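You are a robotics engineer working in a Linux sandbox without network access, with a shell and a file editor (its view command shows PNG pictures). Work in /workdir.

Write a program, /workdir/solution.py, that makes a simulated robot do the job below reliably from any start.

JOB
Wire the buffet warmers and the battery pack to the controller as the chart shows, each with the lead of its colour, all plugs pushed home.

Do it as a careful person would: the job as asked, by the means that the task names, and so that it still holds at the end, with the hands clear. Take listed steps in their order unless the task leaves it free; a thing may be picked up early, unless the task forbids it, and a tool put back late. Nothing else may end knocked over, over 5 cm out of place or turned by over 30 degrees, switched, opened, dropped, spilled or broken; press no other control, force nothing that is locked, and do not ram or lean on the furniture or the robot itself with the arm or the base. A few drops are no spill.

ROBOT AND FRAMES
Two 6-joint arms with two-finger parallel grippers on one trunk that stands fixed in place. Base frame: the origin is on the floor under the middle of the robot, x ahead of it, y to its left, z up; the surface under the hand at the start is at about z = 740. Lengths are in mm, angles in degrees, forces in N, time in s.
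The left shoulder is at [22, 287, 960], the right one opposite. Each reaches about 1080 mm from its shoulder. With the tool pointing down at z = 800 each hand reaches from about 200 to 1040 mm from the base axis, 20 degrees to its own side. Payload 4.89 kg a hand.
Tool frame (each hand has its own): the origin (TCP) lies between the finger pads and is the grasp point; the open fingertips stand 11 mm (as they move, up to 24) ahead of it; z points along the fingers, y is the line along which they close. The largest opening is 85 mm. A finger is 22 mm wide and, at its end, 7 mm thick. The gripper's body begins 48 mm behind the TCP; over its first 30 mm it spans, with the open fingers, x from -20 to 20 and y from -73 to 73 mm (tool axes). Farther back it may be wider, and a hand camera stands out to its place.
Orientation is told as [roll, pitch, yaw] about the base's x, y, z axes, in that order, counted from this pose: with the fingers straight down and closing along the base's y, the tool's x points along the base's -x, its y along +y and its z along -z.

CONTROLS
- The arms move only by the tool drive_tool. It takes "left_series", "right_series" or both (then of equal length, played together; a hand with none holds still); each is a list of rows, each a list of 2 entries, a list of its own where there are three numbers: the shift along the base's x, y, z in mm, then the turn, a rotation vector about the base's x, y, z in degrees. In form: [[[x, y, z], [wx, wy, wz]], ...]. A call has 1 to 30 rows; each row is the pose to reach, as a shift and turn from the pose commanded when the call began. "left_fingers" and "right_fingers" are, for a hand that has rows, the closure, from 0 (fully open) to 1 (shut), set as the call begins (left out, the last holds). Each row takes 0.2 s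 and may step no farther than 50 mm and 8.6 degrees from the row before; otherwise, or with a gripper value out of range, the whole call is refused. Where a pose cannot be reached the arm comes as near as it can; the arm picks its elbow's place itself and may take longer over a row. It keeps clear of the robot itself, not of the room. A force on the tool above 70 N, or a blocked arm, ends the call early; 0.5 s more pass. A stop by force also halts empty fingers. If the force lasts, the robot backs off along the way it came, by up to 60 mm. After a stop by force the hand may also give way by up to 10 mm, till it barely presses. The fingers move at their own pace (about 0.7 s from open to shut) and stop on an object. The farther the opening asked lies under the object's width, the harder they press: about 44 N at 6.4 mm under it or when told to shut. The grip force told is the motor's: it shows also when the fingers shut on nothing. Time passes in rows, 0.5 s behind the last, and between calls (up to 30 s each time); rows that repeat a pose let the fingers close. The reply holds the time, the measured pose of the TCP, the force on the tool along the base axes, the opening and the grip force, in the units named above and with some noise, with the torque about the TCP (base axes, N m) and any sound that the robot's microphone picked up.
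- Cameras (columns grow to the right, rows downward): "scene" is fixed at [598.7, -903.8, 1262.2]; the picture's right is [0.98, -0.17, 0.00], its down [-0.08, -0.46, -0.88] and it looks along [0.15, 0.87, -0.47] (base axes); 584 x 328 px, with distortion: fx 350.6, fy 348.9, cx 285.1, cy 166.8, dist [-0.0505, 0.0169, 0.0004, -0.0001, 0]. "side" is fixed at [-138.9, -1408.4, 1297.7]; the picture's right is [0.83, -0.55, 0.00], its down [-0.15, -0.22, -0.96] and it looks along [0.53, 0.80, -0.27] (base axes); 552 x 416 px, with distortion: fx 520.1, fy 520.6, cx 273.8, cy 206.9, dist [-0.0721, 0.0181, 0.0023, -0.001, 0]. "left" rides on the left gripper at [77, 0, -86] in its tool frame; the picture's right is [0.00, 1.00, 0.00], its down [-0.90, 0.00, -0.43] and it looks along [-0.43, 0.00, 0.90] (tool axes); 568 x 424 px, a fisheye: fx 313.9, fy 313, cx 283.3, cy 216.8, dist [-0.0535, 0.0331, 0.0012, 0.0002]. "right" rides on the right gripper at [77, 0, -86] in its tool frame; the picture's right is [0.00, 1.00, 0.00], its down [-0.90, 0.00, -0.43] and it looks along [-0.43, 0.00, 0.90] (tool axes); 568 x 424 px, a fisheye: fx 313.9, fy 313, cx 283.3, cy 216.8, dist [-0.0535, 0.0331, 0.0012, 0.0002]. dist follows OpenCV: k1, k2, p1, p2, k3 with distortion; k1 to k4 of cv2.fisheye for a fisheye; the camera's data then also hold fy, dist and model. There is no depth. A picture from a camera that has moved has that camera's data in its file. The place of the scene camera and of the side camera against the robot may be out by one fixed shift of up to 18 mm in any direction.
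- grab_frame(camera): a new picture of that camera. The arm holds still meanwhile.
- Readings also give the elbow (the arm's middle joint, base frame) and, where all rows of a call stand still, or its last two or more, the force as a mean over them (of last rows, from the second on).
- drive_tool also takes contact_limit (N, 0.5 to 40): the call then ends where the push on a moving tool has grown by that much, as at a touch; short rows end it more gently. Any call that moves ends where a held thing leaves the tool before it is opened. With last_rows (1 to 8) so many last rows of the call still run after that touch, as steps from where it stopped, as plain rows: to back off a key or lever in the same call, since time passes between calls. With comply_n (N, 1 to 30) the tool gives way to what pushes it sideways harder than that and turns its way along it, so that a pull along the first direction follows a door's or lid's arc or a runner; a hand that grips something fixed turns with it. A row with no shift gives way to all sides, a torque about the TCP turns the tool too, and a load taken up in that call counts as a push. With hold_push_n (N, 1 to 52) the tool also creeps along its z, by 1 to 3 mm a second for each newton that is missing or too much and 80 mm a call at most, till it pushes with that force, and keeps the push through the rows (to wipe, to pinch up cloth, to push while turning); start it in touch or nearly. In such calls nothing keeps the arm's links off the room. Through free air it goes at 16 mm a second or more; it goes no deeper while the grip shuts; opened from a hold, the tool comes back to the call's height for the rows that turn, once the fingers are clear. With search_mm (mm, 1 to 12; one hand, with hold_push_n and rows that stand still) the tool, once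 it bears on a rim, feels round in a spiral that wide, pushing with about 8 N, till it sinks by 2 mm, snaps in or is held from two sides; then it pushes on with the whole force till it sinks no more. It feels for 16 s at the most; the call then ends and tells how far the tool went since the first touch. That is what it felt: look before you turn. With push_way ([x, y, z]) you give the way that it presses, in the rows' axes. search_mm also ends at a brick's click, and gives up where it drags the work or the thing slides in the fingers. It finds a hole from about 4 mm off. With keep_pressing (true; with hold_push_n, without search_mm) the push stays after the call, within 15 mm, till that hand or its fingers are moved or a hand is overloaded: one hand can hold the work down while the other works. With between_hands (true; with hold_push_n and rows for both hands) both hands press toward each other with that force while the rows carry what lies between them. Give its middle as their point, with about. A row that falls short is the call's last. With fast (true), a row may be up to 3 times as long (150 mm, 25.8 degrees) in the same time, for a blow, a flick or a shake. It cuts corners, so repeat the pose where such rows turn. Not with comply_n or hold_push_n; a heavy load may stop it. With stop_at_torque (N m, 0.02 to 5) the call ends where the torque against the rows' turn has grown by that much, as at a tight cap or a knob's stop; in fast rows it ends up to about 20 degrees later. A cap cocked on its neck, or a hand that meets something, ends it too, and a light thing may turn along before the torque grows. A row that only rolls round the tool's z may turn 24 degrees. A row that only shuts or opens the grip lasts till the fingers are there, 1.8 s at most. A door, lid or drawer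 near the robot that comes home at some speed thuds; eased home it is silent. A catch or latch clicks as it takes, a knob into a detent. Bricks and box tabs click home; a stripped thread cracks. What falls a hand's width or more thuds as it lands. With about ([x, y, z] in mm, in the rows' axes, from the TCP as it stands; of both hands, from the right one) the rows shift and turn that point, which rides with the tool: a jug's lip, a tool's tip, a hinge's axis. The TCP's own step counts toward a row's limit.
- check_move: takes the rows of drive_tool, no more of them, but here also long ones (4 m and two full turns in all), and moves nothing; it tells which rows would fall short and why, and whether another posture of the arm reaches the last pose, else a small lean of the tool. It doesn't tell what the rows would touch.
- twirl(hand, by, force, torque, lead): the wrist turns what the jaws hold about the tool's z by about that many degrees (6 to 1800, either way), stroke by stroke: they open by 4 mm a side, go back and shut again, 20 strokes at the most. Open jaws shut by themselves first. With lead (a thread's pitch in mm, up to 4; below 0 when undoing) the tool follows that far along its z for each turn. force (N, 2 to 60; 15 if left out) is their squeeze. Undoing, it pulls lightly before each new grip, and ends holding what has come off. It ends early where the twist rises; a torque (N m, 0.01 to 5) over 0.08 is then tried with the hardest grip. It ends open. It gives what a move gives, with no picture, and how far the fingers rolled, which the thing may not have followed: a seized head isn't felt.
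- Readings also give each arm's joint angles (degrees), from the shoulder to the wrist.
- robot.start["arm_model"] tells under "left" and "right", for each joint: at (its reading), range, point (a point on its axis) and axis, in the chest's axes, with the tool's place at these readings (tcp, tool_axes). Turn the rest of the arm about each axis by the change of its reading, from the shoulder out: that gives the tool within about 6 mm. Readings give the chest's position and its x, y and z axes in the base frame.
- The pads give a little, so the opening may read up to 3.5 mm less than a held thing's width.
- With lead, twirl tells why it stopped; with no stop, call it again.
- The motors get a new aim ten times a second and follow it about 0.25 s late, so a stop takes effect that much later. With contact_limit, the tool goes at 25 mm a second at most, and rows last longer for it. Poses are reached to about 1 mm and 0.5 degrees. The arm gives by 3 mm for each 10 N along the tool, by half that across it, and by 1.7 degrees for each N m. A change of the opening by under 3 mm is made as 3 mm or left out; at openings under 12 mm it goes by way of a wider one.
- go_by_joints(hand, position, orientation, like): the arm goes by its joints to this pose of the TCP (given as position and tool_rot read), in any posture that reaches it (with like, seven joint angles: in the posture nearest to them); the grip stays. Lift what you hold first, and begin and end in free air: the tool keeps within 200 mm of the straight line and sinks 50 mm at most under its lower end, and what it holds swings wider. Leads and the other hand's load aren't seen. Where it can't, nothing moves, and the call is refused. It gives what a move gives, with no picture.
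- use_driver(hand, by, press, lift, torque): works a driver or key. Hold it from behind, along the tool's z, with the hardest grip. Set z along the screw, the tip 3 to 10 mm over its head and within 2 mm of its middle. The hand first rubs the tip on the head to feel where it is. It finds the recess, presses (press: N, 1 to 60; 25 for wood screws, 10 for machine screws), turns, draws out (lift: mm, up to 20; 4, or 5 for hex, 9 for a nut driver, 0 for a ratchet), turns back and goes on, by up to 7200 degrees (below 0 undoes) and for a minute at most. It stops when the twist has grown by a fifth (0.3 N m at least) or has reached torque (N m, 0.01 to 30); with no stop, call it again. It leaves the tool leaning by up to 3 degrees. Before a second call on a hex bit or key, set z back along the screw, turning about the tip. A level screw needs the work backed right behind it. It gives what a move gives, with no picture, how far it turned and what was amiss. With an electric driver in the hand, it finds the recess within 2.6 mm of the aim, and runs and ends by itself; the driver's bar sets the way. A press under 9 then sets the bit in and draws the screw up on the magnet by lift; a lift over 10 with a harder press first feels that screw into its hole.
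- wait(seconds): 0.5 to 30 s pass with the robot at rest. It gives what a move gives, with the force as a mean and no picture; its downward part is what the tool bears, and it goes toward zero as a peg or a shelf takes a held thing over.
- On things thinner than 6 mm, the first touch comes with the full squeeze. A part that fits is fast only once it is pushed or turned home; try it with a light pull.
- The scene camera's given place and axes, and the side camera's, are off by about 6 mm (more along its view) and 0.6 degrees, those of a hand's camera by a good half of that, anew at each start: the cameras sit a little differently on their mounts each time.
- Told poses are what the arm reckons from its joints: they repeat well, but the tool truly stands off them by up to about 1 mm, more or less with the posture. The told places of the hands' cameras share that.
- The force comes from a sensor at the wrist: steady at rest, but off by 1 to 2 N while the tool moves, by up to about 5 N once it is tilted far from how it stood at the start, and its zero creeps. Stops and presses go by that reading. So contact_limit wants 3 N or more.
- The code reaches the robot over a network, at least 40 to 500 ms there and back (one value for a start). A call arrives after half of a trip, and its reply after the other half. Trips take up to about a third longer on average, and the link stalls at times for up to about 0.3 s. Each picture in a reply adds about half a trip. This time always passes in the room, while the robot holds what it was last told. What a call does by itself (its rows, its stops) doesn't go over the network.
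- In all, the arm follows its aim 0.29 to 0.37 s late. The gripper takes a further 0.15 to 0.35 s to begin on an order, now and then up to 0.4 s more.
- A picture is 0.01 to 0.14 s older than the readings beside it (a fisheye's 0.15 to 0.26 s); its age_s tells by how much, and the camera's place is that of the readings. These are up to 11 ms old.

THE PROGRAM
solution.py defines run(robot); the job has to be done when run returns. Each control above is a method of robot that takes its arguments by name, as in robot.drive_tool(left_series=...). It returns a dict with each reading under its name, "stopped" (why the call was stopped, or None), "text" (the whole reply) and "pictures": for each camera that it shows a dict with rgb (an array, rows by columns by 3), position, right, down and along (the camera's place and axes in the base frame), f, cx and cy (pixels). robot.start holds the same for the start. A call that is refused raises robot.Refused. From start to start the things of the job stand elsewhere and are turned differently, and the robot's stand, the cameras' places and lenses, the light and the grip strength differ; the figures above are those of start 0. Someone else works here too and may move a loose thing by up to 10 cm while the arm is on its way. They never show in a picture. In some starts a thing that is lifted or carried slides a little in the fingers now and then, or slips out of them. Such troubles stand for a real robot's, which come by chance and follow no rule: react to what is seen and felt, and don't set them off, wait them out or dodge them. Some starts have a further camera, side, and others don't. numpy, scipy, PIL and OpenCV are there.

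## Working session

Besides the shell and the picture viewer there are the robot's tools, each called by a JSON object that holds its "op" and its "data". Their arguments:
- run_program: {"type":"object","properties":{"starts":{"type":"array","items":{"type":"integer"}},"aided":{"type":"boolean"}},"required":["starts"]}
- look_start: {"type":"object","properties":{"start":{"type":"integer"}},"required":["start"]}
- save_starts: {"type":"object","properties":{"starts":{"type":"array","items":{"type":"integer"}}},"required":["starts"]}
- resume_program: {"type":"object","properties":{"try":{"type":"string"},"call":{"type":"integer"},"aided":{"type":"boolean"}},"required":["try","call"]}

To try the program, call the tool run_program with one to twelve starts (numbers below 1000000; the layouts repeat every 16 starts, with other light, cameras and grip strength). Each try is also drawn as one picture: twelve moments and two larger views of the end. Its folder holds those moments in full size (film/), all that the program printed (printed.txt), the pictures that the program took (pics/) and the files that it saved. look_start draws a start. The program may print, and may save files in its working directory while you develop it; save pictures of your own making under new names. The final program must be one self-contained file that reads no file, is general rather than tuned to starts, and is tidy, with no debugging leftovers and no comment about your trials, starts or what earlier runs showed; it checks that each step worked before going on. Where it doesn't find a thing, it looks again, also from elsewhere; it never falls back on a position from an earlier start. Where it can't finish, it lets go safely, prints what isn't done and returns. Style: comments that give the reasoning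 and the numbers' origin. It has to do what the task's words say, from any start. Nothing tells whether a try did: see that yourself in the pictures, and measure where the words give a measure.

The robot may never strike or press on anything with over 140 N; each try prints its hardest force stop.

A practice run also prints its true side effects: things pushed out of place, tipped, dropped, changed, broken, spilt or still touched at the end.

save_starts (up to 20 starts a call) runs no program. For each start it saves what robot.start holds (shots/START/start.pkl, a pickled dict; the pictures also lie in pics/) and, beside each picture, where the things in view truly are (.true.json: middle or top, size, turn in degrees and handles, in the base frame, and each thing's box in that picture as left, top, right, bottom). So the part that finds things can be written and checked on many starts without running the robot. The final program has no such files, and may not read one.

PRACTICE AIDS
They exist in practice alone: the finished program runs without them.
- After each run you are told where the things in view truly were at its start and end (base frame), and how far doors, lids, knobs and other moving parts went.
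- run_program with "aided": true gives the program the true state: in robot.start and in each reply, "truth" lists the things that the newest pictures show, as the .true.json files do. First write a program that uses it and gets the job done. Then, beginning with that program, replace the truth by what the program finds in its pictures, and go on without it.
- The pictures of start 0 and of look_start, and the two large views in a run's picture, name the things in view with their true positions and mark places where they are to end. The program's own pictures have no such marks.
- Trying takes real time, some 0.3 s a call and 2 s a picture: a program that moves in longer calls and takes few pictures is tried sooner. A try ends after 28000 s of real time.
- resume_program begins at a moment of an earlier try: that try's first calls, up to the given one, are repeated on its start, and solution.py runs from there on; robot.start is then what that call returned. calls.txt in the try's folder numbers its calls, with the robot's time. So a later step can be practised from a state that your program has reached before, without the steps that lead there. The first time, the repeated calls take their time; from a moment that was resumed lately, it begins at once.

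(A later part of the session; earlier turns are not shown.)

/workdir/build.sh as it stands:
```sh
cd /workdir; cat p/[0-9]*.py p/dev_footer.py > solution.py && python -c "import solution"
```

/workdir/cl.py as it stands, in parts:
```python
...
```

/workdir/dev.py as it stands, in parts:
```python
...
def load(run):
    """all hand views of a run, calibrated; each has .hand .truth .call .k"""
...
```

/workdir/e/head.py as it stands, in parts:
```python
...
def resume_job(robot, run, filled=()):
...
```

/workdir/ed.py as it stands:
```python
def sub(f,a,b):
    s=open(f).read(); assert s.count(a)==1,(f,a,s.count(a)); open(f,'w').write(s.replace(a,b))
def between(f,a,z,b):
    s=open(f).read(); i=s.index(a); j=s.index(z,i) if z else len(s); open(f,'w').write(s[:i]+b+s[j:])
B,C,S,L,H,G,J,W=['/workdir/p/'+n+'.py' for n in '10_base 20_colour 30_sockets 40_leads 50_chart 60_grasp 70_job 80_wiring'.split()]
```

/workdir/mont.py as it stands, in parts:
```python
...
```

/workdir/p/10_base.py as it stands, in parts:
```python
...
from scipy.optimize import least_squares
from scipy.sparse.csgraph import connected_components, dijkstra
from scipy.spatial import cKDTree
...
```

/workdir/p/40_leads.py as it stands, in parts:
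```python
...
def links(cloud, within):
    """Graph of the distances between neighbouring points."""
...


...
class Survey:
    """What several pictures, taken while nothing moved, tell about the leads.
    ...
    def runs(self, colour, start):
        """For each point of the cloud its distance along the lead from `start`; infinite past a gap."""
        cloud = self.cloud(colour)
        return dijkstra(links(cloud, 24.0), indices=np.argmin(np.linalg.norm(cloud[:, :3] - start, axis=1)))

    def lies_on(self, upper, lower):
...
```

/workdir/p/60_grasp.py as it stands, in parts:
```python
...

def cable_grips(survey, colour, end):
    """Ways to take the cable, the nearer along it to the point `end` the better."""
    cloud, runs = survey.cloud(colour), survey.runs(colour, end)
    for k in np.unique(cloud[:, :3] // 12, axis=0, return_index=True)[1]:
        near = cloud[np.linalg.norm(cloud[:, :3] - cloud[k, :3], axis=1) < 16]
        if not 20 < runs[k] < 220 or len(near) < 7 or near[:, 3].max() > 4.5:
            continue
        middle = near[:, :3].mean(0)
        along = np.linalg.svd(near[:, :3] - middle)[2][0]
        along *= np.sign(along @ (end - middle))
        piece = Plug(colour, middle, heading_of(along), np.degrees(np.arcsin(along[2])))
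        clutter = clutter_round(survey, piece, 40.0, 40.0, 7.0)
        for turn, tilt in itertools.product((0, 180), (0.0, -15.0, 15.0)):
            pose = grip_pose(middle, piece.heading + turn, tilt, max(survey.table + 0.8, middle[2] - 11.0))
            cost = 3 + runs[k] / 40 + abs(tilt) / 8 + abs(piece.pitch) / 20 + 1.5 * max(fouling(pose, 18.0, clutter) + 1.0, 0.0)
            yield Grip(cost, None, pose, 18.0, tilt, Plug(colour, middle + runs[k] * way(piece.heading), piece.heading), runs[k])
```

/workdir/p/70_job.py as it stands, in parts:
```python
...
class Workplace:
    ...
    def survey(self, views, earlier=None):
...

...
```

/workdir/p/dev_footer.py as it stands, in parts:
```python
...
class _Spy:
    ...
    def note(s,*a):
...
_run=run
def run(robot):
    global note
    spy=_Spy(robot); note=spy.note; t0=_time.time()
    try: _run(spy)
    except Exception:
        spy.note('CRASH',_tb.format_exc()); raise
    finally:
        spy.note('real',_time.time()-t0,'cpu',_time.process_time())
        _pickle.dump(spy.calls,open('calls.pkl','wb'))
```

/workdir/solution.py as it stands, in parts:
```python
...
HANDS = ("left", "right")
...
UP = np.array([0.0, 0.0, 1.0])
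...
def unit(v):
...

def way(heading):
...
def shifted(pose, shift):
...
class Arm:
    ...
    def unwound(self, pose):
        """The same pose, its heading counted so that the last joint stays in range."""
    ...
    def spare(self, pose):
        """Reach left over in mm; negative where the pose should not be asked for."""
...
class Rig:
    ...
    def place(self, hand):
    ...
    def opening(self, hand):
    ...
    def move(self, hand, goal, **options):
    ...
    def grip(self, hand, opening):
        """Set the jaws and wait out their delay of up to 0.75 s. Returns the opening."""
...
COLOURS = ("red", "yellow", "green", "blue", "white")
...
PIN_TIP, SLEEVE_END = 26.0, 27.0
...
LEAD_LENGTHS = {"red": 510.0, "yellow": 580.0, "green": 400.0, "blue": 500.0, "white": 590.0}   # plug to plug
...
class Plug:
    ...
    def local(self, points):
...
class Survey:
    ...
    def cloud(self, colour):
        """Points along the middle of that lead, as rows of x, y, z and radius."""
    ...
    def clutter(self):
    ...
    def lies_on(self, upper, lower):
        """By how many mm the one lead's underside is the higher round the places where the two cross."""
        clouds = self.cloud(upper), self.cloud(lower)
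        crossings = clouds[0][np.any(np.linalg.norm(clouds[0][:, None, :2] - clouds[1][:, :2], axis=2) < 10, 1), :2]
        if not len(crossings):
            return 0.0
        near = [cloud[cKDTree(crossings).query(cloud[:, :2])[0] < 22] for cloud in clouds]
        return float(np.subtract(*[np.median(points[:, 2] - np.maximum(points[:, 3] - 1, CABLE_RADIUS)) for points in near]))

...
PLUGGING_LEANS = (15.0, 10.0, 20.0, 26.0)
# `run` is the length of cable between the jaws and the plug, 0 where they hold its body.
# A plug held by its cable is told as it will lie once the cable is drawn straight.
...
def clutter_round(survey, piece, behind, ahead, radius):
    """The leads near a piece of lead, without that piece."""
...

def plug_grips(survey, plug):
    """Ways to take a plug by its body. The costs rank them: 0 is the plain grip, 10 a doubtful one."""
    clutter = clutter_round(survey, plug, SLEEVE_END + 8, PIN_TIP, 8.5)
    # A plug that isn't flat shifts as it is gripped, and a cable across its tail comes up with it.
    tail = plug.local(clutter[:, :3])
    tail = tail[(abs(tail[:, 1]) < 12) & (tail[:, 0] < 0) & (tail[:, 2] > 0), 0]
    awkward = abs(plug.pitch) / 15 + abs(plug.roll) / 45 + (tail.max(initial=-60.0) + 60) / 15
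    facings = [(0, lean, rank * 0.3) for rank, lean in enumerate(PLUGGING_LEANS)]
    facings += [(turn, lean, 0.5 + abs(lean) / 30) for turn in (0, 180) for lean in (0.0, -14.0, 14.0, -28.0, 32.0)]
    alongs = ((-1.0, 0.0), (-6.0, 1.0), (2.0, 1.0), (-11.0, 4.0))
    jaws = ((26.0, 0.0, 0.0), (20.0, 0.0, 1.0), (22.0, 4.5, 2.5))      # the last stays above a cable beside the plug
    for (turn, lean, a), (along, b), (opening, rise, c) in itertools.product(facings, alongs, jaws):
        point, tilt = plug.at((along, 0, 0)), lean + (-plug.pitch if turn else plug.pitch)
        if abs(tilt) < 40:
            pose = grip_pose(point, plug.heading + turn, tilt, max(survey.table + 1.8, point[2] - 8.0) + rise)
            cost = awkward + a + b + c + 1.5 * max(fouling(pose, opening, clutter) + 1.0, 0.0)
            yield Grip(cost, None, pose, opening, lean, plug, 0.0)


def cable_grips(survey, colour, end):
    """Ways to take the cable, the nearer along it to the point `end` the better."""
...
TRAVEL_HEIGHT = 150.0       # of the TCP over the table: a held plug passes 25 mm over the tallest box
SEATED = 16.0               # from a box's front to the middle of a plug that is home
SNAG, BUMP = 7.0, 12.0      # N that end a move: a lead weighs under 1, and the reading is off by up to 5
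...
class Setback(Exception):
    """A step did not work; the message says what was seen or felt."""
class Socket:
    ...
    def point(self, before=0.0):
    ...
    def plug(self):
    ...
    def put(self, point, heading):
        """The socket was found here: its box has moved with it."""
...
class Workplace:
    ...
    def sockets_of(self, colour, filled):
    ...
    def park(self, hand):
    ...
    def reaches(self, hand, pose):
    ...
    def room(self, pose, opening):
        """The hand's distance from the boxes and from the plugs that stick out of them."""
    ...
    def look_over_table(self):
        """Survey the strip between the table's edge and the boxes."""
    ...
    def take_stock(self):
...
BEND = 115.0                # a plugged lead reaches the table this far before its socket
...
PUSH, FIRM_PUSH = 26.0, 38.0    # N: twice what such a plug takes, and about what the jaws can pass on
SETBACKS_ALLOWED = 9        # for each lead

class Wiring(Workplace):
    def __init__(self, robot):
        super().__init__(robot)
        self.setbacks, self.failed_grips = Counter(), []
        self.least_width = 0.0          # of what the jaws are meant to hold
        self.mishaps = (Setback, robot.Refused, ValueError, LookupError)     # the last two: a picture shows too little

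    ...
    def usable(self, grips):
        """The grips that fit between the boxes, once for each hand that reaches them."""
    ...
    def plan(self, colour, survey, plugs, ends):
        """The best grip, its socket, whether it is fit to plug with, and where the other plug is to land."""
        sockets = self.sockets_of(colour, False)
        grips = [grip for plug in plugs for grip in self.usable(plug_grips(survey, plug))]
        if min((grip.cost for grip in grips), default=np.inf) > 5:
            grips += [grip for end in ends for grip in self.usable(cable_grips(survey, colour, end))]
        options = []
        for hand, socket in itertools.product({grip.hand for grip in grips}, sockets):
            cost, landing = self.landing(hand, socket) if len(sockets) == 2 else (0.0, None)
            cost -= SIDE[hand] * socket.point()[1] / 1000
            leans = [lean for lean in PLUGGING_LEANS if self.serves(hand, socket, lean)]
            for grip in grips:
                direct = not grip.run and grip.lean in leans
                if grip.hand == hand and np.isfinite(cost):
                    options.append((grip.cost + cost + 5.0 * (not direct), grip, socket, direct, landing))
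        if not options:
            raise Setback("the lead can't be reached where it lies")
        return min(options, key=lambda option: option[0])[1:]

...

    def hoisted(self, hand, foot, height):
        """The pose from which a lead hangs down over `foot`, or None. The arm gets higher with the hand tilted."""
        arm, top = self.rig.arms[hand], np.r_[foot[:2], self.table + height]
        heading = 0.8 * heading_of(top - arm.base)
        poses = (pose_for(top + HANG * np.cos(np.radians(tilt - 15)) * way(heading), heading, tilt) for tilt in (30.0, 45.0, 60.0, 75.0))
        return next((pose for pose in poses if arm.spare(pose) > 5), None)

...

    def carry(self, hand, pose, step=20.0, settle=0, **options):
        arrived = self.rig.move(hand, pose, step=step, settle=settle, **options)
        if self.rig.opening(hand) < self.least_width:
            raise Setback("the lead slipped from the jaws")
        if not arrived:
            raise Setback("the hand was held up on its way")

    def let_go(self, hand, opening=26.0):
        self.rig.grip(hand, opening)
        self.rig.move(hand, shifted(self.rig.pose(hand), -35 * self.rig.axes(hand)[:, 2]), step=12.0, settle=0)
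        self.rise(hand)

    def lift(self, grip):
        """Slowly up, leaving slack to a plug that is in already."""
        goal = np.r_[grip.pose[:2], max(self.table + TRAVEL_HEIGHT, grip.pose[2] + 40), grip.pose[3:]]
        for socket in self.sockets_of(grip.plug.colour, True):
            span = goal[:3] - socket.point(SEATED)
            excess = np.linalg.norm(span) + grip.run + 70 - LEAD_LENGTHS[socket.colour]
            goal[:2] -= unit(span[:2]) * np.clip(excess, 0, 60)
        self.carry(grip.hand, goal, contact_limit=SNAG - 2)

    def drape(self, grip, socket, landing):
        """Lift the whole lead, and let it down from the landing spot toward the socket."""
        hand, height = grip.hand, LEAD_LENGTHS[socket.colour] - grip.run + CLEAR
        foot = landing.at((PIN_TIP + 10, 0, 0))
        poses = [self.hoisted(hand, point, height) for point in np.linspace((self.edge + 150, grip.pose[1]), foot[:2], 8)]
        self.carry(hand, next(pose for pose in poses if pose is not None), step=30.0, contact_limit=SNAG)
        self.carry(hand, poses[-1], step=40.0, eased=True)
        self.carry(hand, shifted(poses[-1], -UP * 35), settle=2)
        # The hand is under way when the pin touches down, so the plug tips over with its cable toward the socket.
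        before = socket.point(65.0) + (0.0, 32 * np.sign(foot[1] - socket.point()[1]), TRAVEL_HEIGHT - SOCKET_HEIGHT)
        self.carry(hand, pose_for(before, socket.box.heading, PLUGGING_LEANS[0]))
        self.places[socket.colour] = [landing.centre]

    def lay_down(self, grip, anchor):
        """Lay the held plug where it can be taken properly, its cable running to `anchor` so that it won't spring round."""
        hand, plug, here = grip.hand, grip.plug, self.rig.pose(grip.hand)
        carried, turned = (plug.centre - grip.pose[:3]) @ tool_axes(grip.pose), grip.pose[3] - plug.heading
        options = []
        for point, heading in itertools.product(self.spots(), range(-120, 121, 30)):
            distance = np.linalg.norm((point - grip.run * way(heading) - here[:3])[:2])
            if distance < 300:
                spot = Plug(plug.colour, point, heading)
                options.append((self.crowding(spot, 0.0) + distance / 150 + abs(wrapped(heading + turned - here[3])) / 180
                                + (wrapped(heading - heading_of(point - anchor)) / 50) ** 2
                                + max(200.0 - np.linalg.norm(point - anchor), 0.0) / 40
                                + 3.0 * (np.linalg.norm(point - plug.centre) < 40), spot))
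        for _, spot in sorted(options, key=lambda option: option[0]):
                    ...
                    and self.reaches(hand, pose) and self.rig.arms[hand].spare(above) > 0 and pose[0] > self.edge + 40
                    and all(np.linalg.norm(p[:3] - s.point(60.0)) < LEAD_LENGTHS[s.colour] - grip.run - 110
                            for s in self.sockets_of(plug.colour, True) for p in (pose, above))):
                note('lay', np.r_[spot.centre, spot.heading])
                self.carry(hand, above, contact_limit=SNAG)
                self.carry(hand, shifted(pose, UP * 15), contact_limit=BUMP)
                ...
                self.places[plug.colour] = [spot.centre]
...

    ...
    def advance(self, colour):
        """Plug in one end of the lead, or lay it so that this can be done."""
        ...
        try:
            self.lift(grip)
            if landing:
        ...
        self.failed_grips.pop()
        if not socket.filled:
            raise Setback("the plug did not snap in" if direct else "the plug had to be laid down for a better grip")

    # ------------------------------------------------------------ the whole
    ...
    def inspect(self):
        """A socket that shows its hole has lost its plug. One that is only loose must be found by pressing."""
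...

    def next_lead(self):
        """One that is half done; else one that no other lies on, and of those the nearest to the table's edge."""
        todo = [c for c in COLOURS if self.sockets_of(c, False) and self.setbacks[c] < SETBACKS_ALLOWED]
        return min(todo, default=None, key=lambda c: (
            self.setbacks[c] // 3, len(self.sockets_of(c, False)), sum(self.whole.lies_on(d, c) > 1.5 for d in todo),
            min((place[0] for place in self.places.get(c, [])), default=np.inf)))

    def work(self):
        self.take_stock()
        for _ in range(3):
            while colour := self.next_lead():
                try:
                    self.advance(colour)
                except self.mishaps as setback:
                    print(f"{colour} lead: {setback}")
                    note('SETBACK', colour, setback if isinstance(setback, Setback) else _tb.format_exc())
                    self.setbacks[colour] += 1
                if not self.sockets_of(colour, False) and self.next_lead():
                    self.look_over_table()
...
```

```bash
cd /workdir && python - <<'E'
from ed import *
sub(L,'''query(cloud[:, :2])[0] < 22] for cloud in clouds]
        return float(np.subtract(*[np.median(''','''query(cloud[:, :2])[0] < 13] for cloud in clouds]
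        return float(np.subtract(*[np.mean(''')
# tail crossing
sub(G,'''def plug_grips(survey, plug):
''','''def free_tail(survey, plug):
    """How far behind the plug's middle, up to FREE_TAIL, another cable first passes over its lead."""
    over = plug.local(clutter_round(survey, plug, SLEEVE_END + 8, PIN_TIP, 8.5)[:, :3])
    return -over[(abs(over[:, 1]) < 12) & (over[:, 0] < 0) & (over[:, 2] > 1), 0].max(initial=-FREE_TAIL)


def plug_grips(survey, plug):
''')
sub(G,'''    # A plug that isn't flat shifts as it is gripped, and a cable across its tail comes up with it.
    tail = plug.local(clutter[:, :3])
    tail = tail[(abs(tail[:, 1]) < 12) & (tail[:, 0] < 0) & (tail[:, 2] > 0), 0]
    awkward = abs(plug.pitch) / 15 + abs(plug.roll) / 45 + (tail.max(initial=-60.0) + 60) / 15
''','''    # A plug that isn't flat shifts as it is gripped.
    awkward = abs(plug.pitch) / 15 + abs(plug.roll) / 45 + (FREE_TAIL - free_tail(survey, plug)) / 15
''')
sub(G,'''# `run` is the length''','''FREE_TAIL = 70.0            # the lead stands out this stiffly from a lifted plug, and takes up what lies on it
# `run` is the length''')
between(W,'    def carry(self','    def let_go','''    def carry(self, hand, pose, step=20.0, settle=0, **options):
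        rig, arm = self.rig, self.rig.arms[hand]
        tightest = min(np.linspace(arm.unwound(rig.pose(hand)), arm.unwound(pose), 10)[1:-1], key=arm.spare)
        if -100 < arm.spare(tightest) < -6:     # the straight way leads out of reach: bend it toward the shoulder
            inward = unit((arm.base - tightest[:3]) * (1, 1, 0))
            rig.move(hand, shifted(tightest, (20 - 1.5 * arm.spare(tightest)) * inward), step=step, settle=0, **options)
        arrived = rig.move(hand, pose, step=step, settle=settle, **options)
        if rig.opening(hand) < self.least_width:
            raise Setback("the lead slipped from the jaws")
        if not arrived and np.linalg.norm(rig.place(hand) - pose[:3]) > 12:
            raise Setback("the hand was held up on its way")

''')
between(W,'    def lift(self','    def drape','''    def pull(self, colour):
        """The force at which carrying stops. A lead that has caught before may be looped round another, and must draw it along."""
        return min(SNAG + 2.0 * self.setbacks[colour], BUMP)

    def lift(self, survey, grip):
        """Out from under what crosses the plug's tail and slowly up, leaving slack to a plug that is in already."""
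        hand, colour, pose = grip.hand, grip.plug.colour, shifted(grip.pose, UP * 8)
        self.carry(hand, pose, step=4.0)
        if not grip.run and free_tail(survey, grip.plug) < FREE_TAIL:
            aheads = (shifted(pose, far * way(grip.plug.heading)) for far in (90, 70, 50, 30))
            pose = next((p for p in aheads if self.room(p, 14.0) > 15 and self.reaches(hand, p) and self.slack(grip, p) > 0), pose)
            self.carry(hand, pose, contact_limit=self.pull(colour))
        goal = np.r_[pose[:2], max(self.table + TRAVEL_HEIGHT, pose[2] + 40), pose[3:]]
        for socket in self.sockets_of(colour, True):
            goal[:2] += unit((socket.point(BEND) - goal[:3])[:2]) * np.clip(-self.slack(grip, goal), 0, 60)
        self.carry(hand, goal, contact_limit=self.pull(colour))

''')
sub(W,'''    def hoisted(self''','''    def slack(self, grip, pose):
        """The lead's spare length with the hand there, if its other plug is in. It leaves each plug straight for 55 mm."""
        return min((LEAD_LENGTHS[s.colour] - grip.run - 110 - np.linalg.norm(pose[:3] - s.point(SEATED + 55))
                    for s in self.sockets_of(grip.plug.colour, True)), default=np.inf)

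    def hoisted(self''')
sub(W,'''                    and all(np.linalg.norm(p[:3] - s.point(60.0)) < LEAD_LENGTHS[s.colour] - grip.run - 110
                            for s in self.sockets_of(plug.colour, True) for p in (pose, above))):
''','''                    and min(self.slack(grip, pose), self.slack(grip, above)) > 0):
''')
sub(W,"self.carry(hand, above, contact_limit=SNAG)","self.carry(hand, above, contact_limit=self.pull(plug.colour))")
sub(W,"step=30.0, contact_limit=SNAG)","step=30.0, contact_limit=self.pull(socket.colour))")
sub(W,"self.lift(grip)","self.lift(survey, grip)")
sub(W,'''            grips += [grip for end in ends for grip in self.usable(cable_grips(survey, colour, end))]
''','''            grips += [grip for end in ends for grip in self.usable(cable_grips(survey, colour, end))
                      if len(sockets) == 2 or grip.run < LEAD_LENGTHS[colour] / 2 - 80]     # else its plug can't be lifted
''')
sub(W,'''        if not socket.filled:
            raise Setback("the plug did not snap in" if direct else "the plug had to be laid down for a better grip")
''','''        if direct and not socket.filled:
            raise Setback("the plug did not go in")

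    def wire(self, colour):
        """Keep at one lead for a round. If that doesn't do, it may go better once others are out of the way."""
        self.rounds[colour] += 1
        patience = self.setbacks[colour] + 4
        for _ in range(9):
            if not self.sockets_of(colour, False) or self.setbacks[colour] == patience:
                break
            try:
                self.advance(colour)
            except self.mishaps as setback:
                print(f"{colour} lead: {setback}")
                note('SETBACK', colour, setback if isinstance(setback, Setback) else _tb.format_exc())
                self.setbacks[colour] += 1
''')
between(W,'    def next_lead','def run(','''    def next_lead(self):
        """Of the least tried, one that is half done; else one that no other lies on, nearest to the table's edge."""
        todo = [c for c in COLOURS if self.sockets_of(c, False) and self.rounds[c] < ROUNDS_ALLOWED]
        return min(todo, default=None, key=lambda c: (
            self.rounds[c], len(self.sockets_of(c, False)), sum(self.whole.lies_on(d, c) > 0.6 for d in todo),
            min((place[0] for place in self.places.get(c, [])), default=np.inf)))

    def work(self):
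        self.take_stock()
        while colour := self.next_lead():
            self.wire(colour)
            if not self.next_lead():
                self.inspect()
            if self.next_lead():
                self.look_over_table()


''')
sub(W,"SETBACKS_ALLOWED = 9        # for each lead","ROUNDS_ALLOWED = 4          # for each lead")
sub(W,"self.setbacks, self.failed_grips = Counter(), []","self.rounds, self.setbacks, self.failed_grips = Counter(), Counter(), []")
E
cat > e/4.py <<'E'
def run(robot):
    J=resume_job(robot,'022_start49',filled=(0,1,2,3,4,5,6)); J.rig.sounds['snap']=7
    for k,p in ((1,(819,185)),(3,(802,337)),(5,(834,-373))):
        s=J.sockets[k]; s.put(np.r_[p,782]+15*way(s.box.heading),s.box.heading)
    J.take_stock=J.look_over_table
    J.work()
    for h in HANDS: J.park(h)
    note('END', dict(J.rig.sounds), [str(s) for s in J.sockets if not s.filled])
E
python cl.py 022_start49 "range(240,246)" | cut -c1-150
cat p/[0-9]*.py e/head.py e/4.py p/dev_footer.py > solution.py; python -c "import solution"
```

```text
240 r 3 [-4.7, -0.4, 0.0] None -> [794.9, -66.9, 802.7] [-15.2, -1.6] F [0.5, 3.1, 1.1] w 14.0 t 624.8
241 r 6 [0.0, 0.0, 0.0] None -> [794.7, -67.7, 802.4] [-15.2, -1.6] F [-0.4, 0.6, 0.7] w 25.5 t 627.3
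242 r 3 [-9.2, 0.2, 33.8] None -> [785.8, -67.1, 836.0] [-15.2, -1.6] F [0.0, 0.5, 0.8] w 25.5 t 628.9
243 r 2 [0.0, 0.0, 53.8] None -> [785.8, -67.3, 890.0] [-15.1, -1.9] F [0.5, 0.9, 1.6] w 25.5 t 630.2
244 r 9 [-136.8, -145.4, 32.3] None -> [649.1, -213.1, 922.0] [-20.6, -32.6] F [0.0, 0.9, 1.8] w 85.1 t 632.9
245 grab_frame {'camera': 'right'}
```

{"op": "resume_program", "data": {"try": "022_start49", "call": 243}}

```text
start 49: the program ran to its end; ended at 1266 s after 292 calls; force stops 0; side effects: none; picture: runs/023_start49/film.png
truly, at the start (base frame, mm): red lead middle [636.0, -410.0, 743.0]; red plug middle [649.0, -265.0, 747.0], turned 70.0 degrees; red plug middle [690.0, -275.0, 747.0], turned 102.0 degrees; blue lead middle [647.0, 325.0, 743.0]; blue plug middle [642.0, 180.0, 747.0], turned 81.0 degrees; blue plug middle [683.0, 184.0, 747.0], turned 92.0 degrees; yellow lead middle [725.0, 120.0, 743.0]; yellow plug middle [713.0, -47.0, 747.0], turned 82.0 degrees; yellow plug middle [755.0, -45.0, 747.0], turned 121.0 degrees; green lead middle [678.0, -76.0, 745.0]; green plug middle [699.0, 25.0, 747.0], turned 164.0 degrees; green plug middle [741.0, 24.0, 747.0], turned -118.0 degrees; white lead middle [776.0, -322.0, 743.0]; white plug middle [740.0, -173.0, 747.0], turned 151.0 degrees; white plug middle [777.0, -153.0, 747.0], turned 107.0 degrees
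truly, at the end (base frame, mm): red lead middle [690.0, 161.0, 778.0]; red plug middle [802.0, 337.0, 782.0], turned -94.0 degrees; red plug middle [791.0, 24.0, 782.0], turned 46.0 degrees; blue lead middle [668.0, 134.0, 756.0]; blue plug middle [794.0, 69.0, 782.0], turned -172.0 degrees; blue plug middle [819.0, 185.0, 782.0], turned -148.0 degrees; yellow lead middle [671.0, -194.0, 757.0]; yellow plug middle [824.0, -342.0, 781.0], turned -106.0 degrees; yellow plug middle [788.0, -21.0, 782.0], turned -169.0 degrees; green lead middle [712.0, -155.0, 779.0]; green plug middle [784.0, -66.0, 781.0], turned 40.0 degrees; green plug middle [836.0, -228.0, 782.0], turned 90.0 degrees; white lead middle [678.0, -291.0, 768.0]; white plug middle [782.0, -111.0, 782.0], turned -88.0 degrees; white plug middle [811.0, -503.0, 782.0], turned 104.0 degrees
green lead: the hand was held up on its way
green lead: the hand was held up on its way
green lead: the jaws closed on 19.6 mm
green lead: the jaws closed on 19.6 mm
green lead: the hand was held up on its way
green lead: the hand was held up on its way
```

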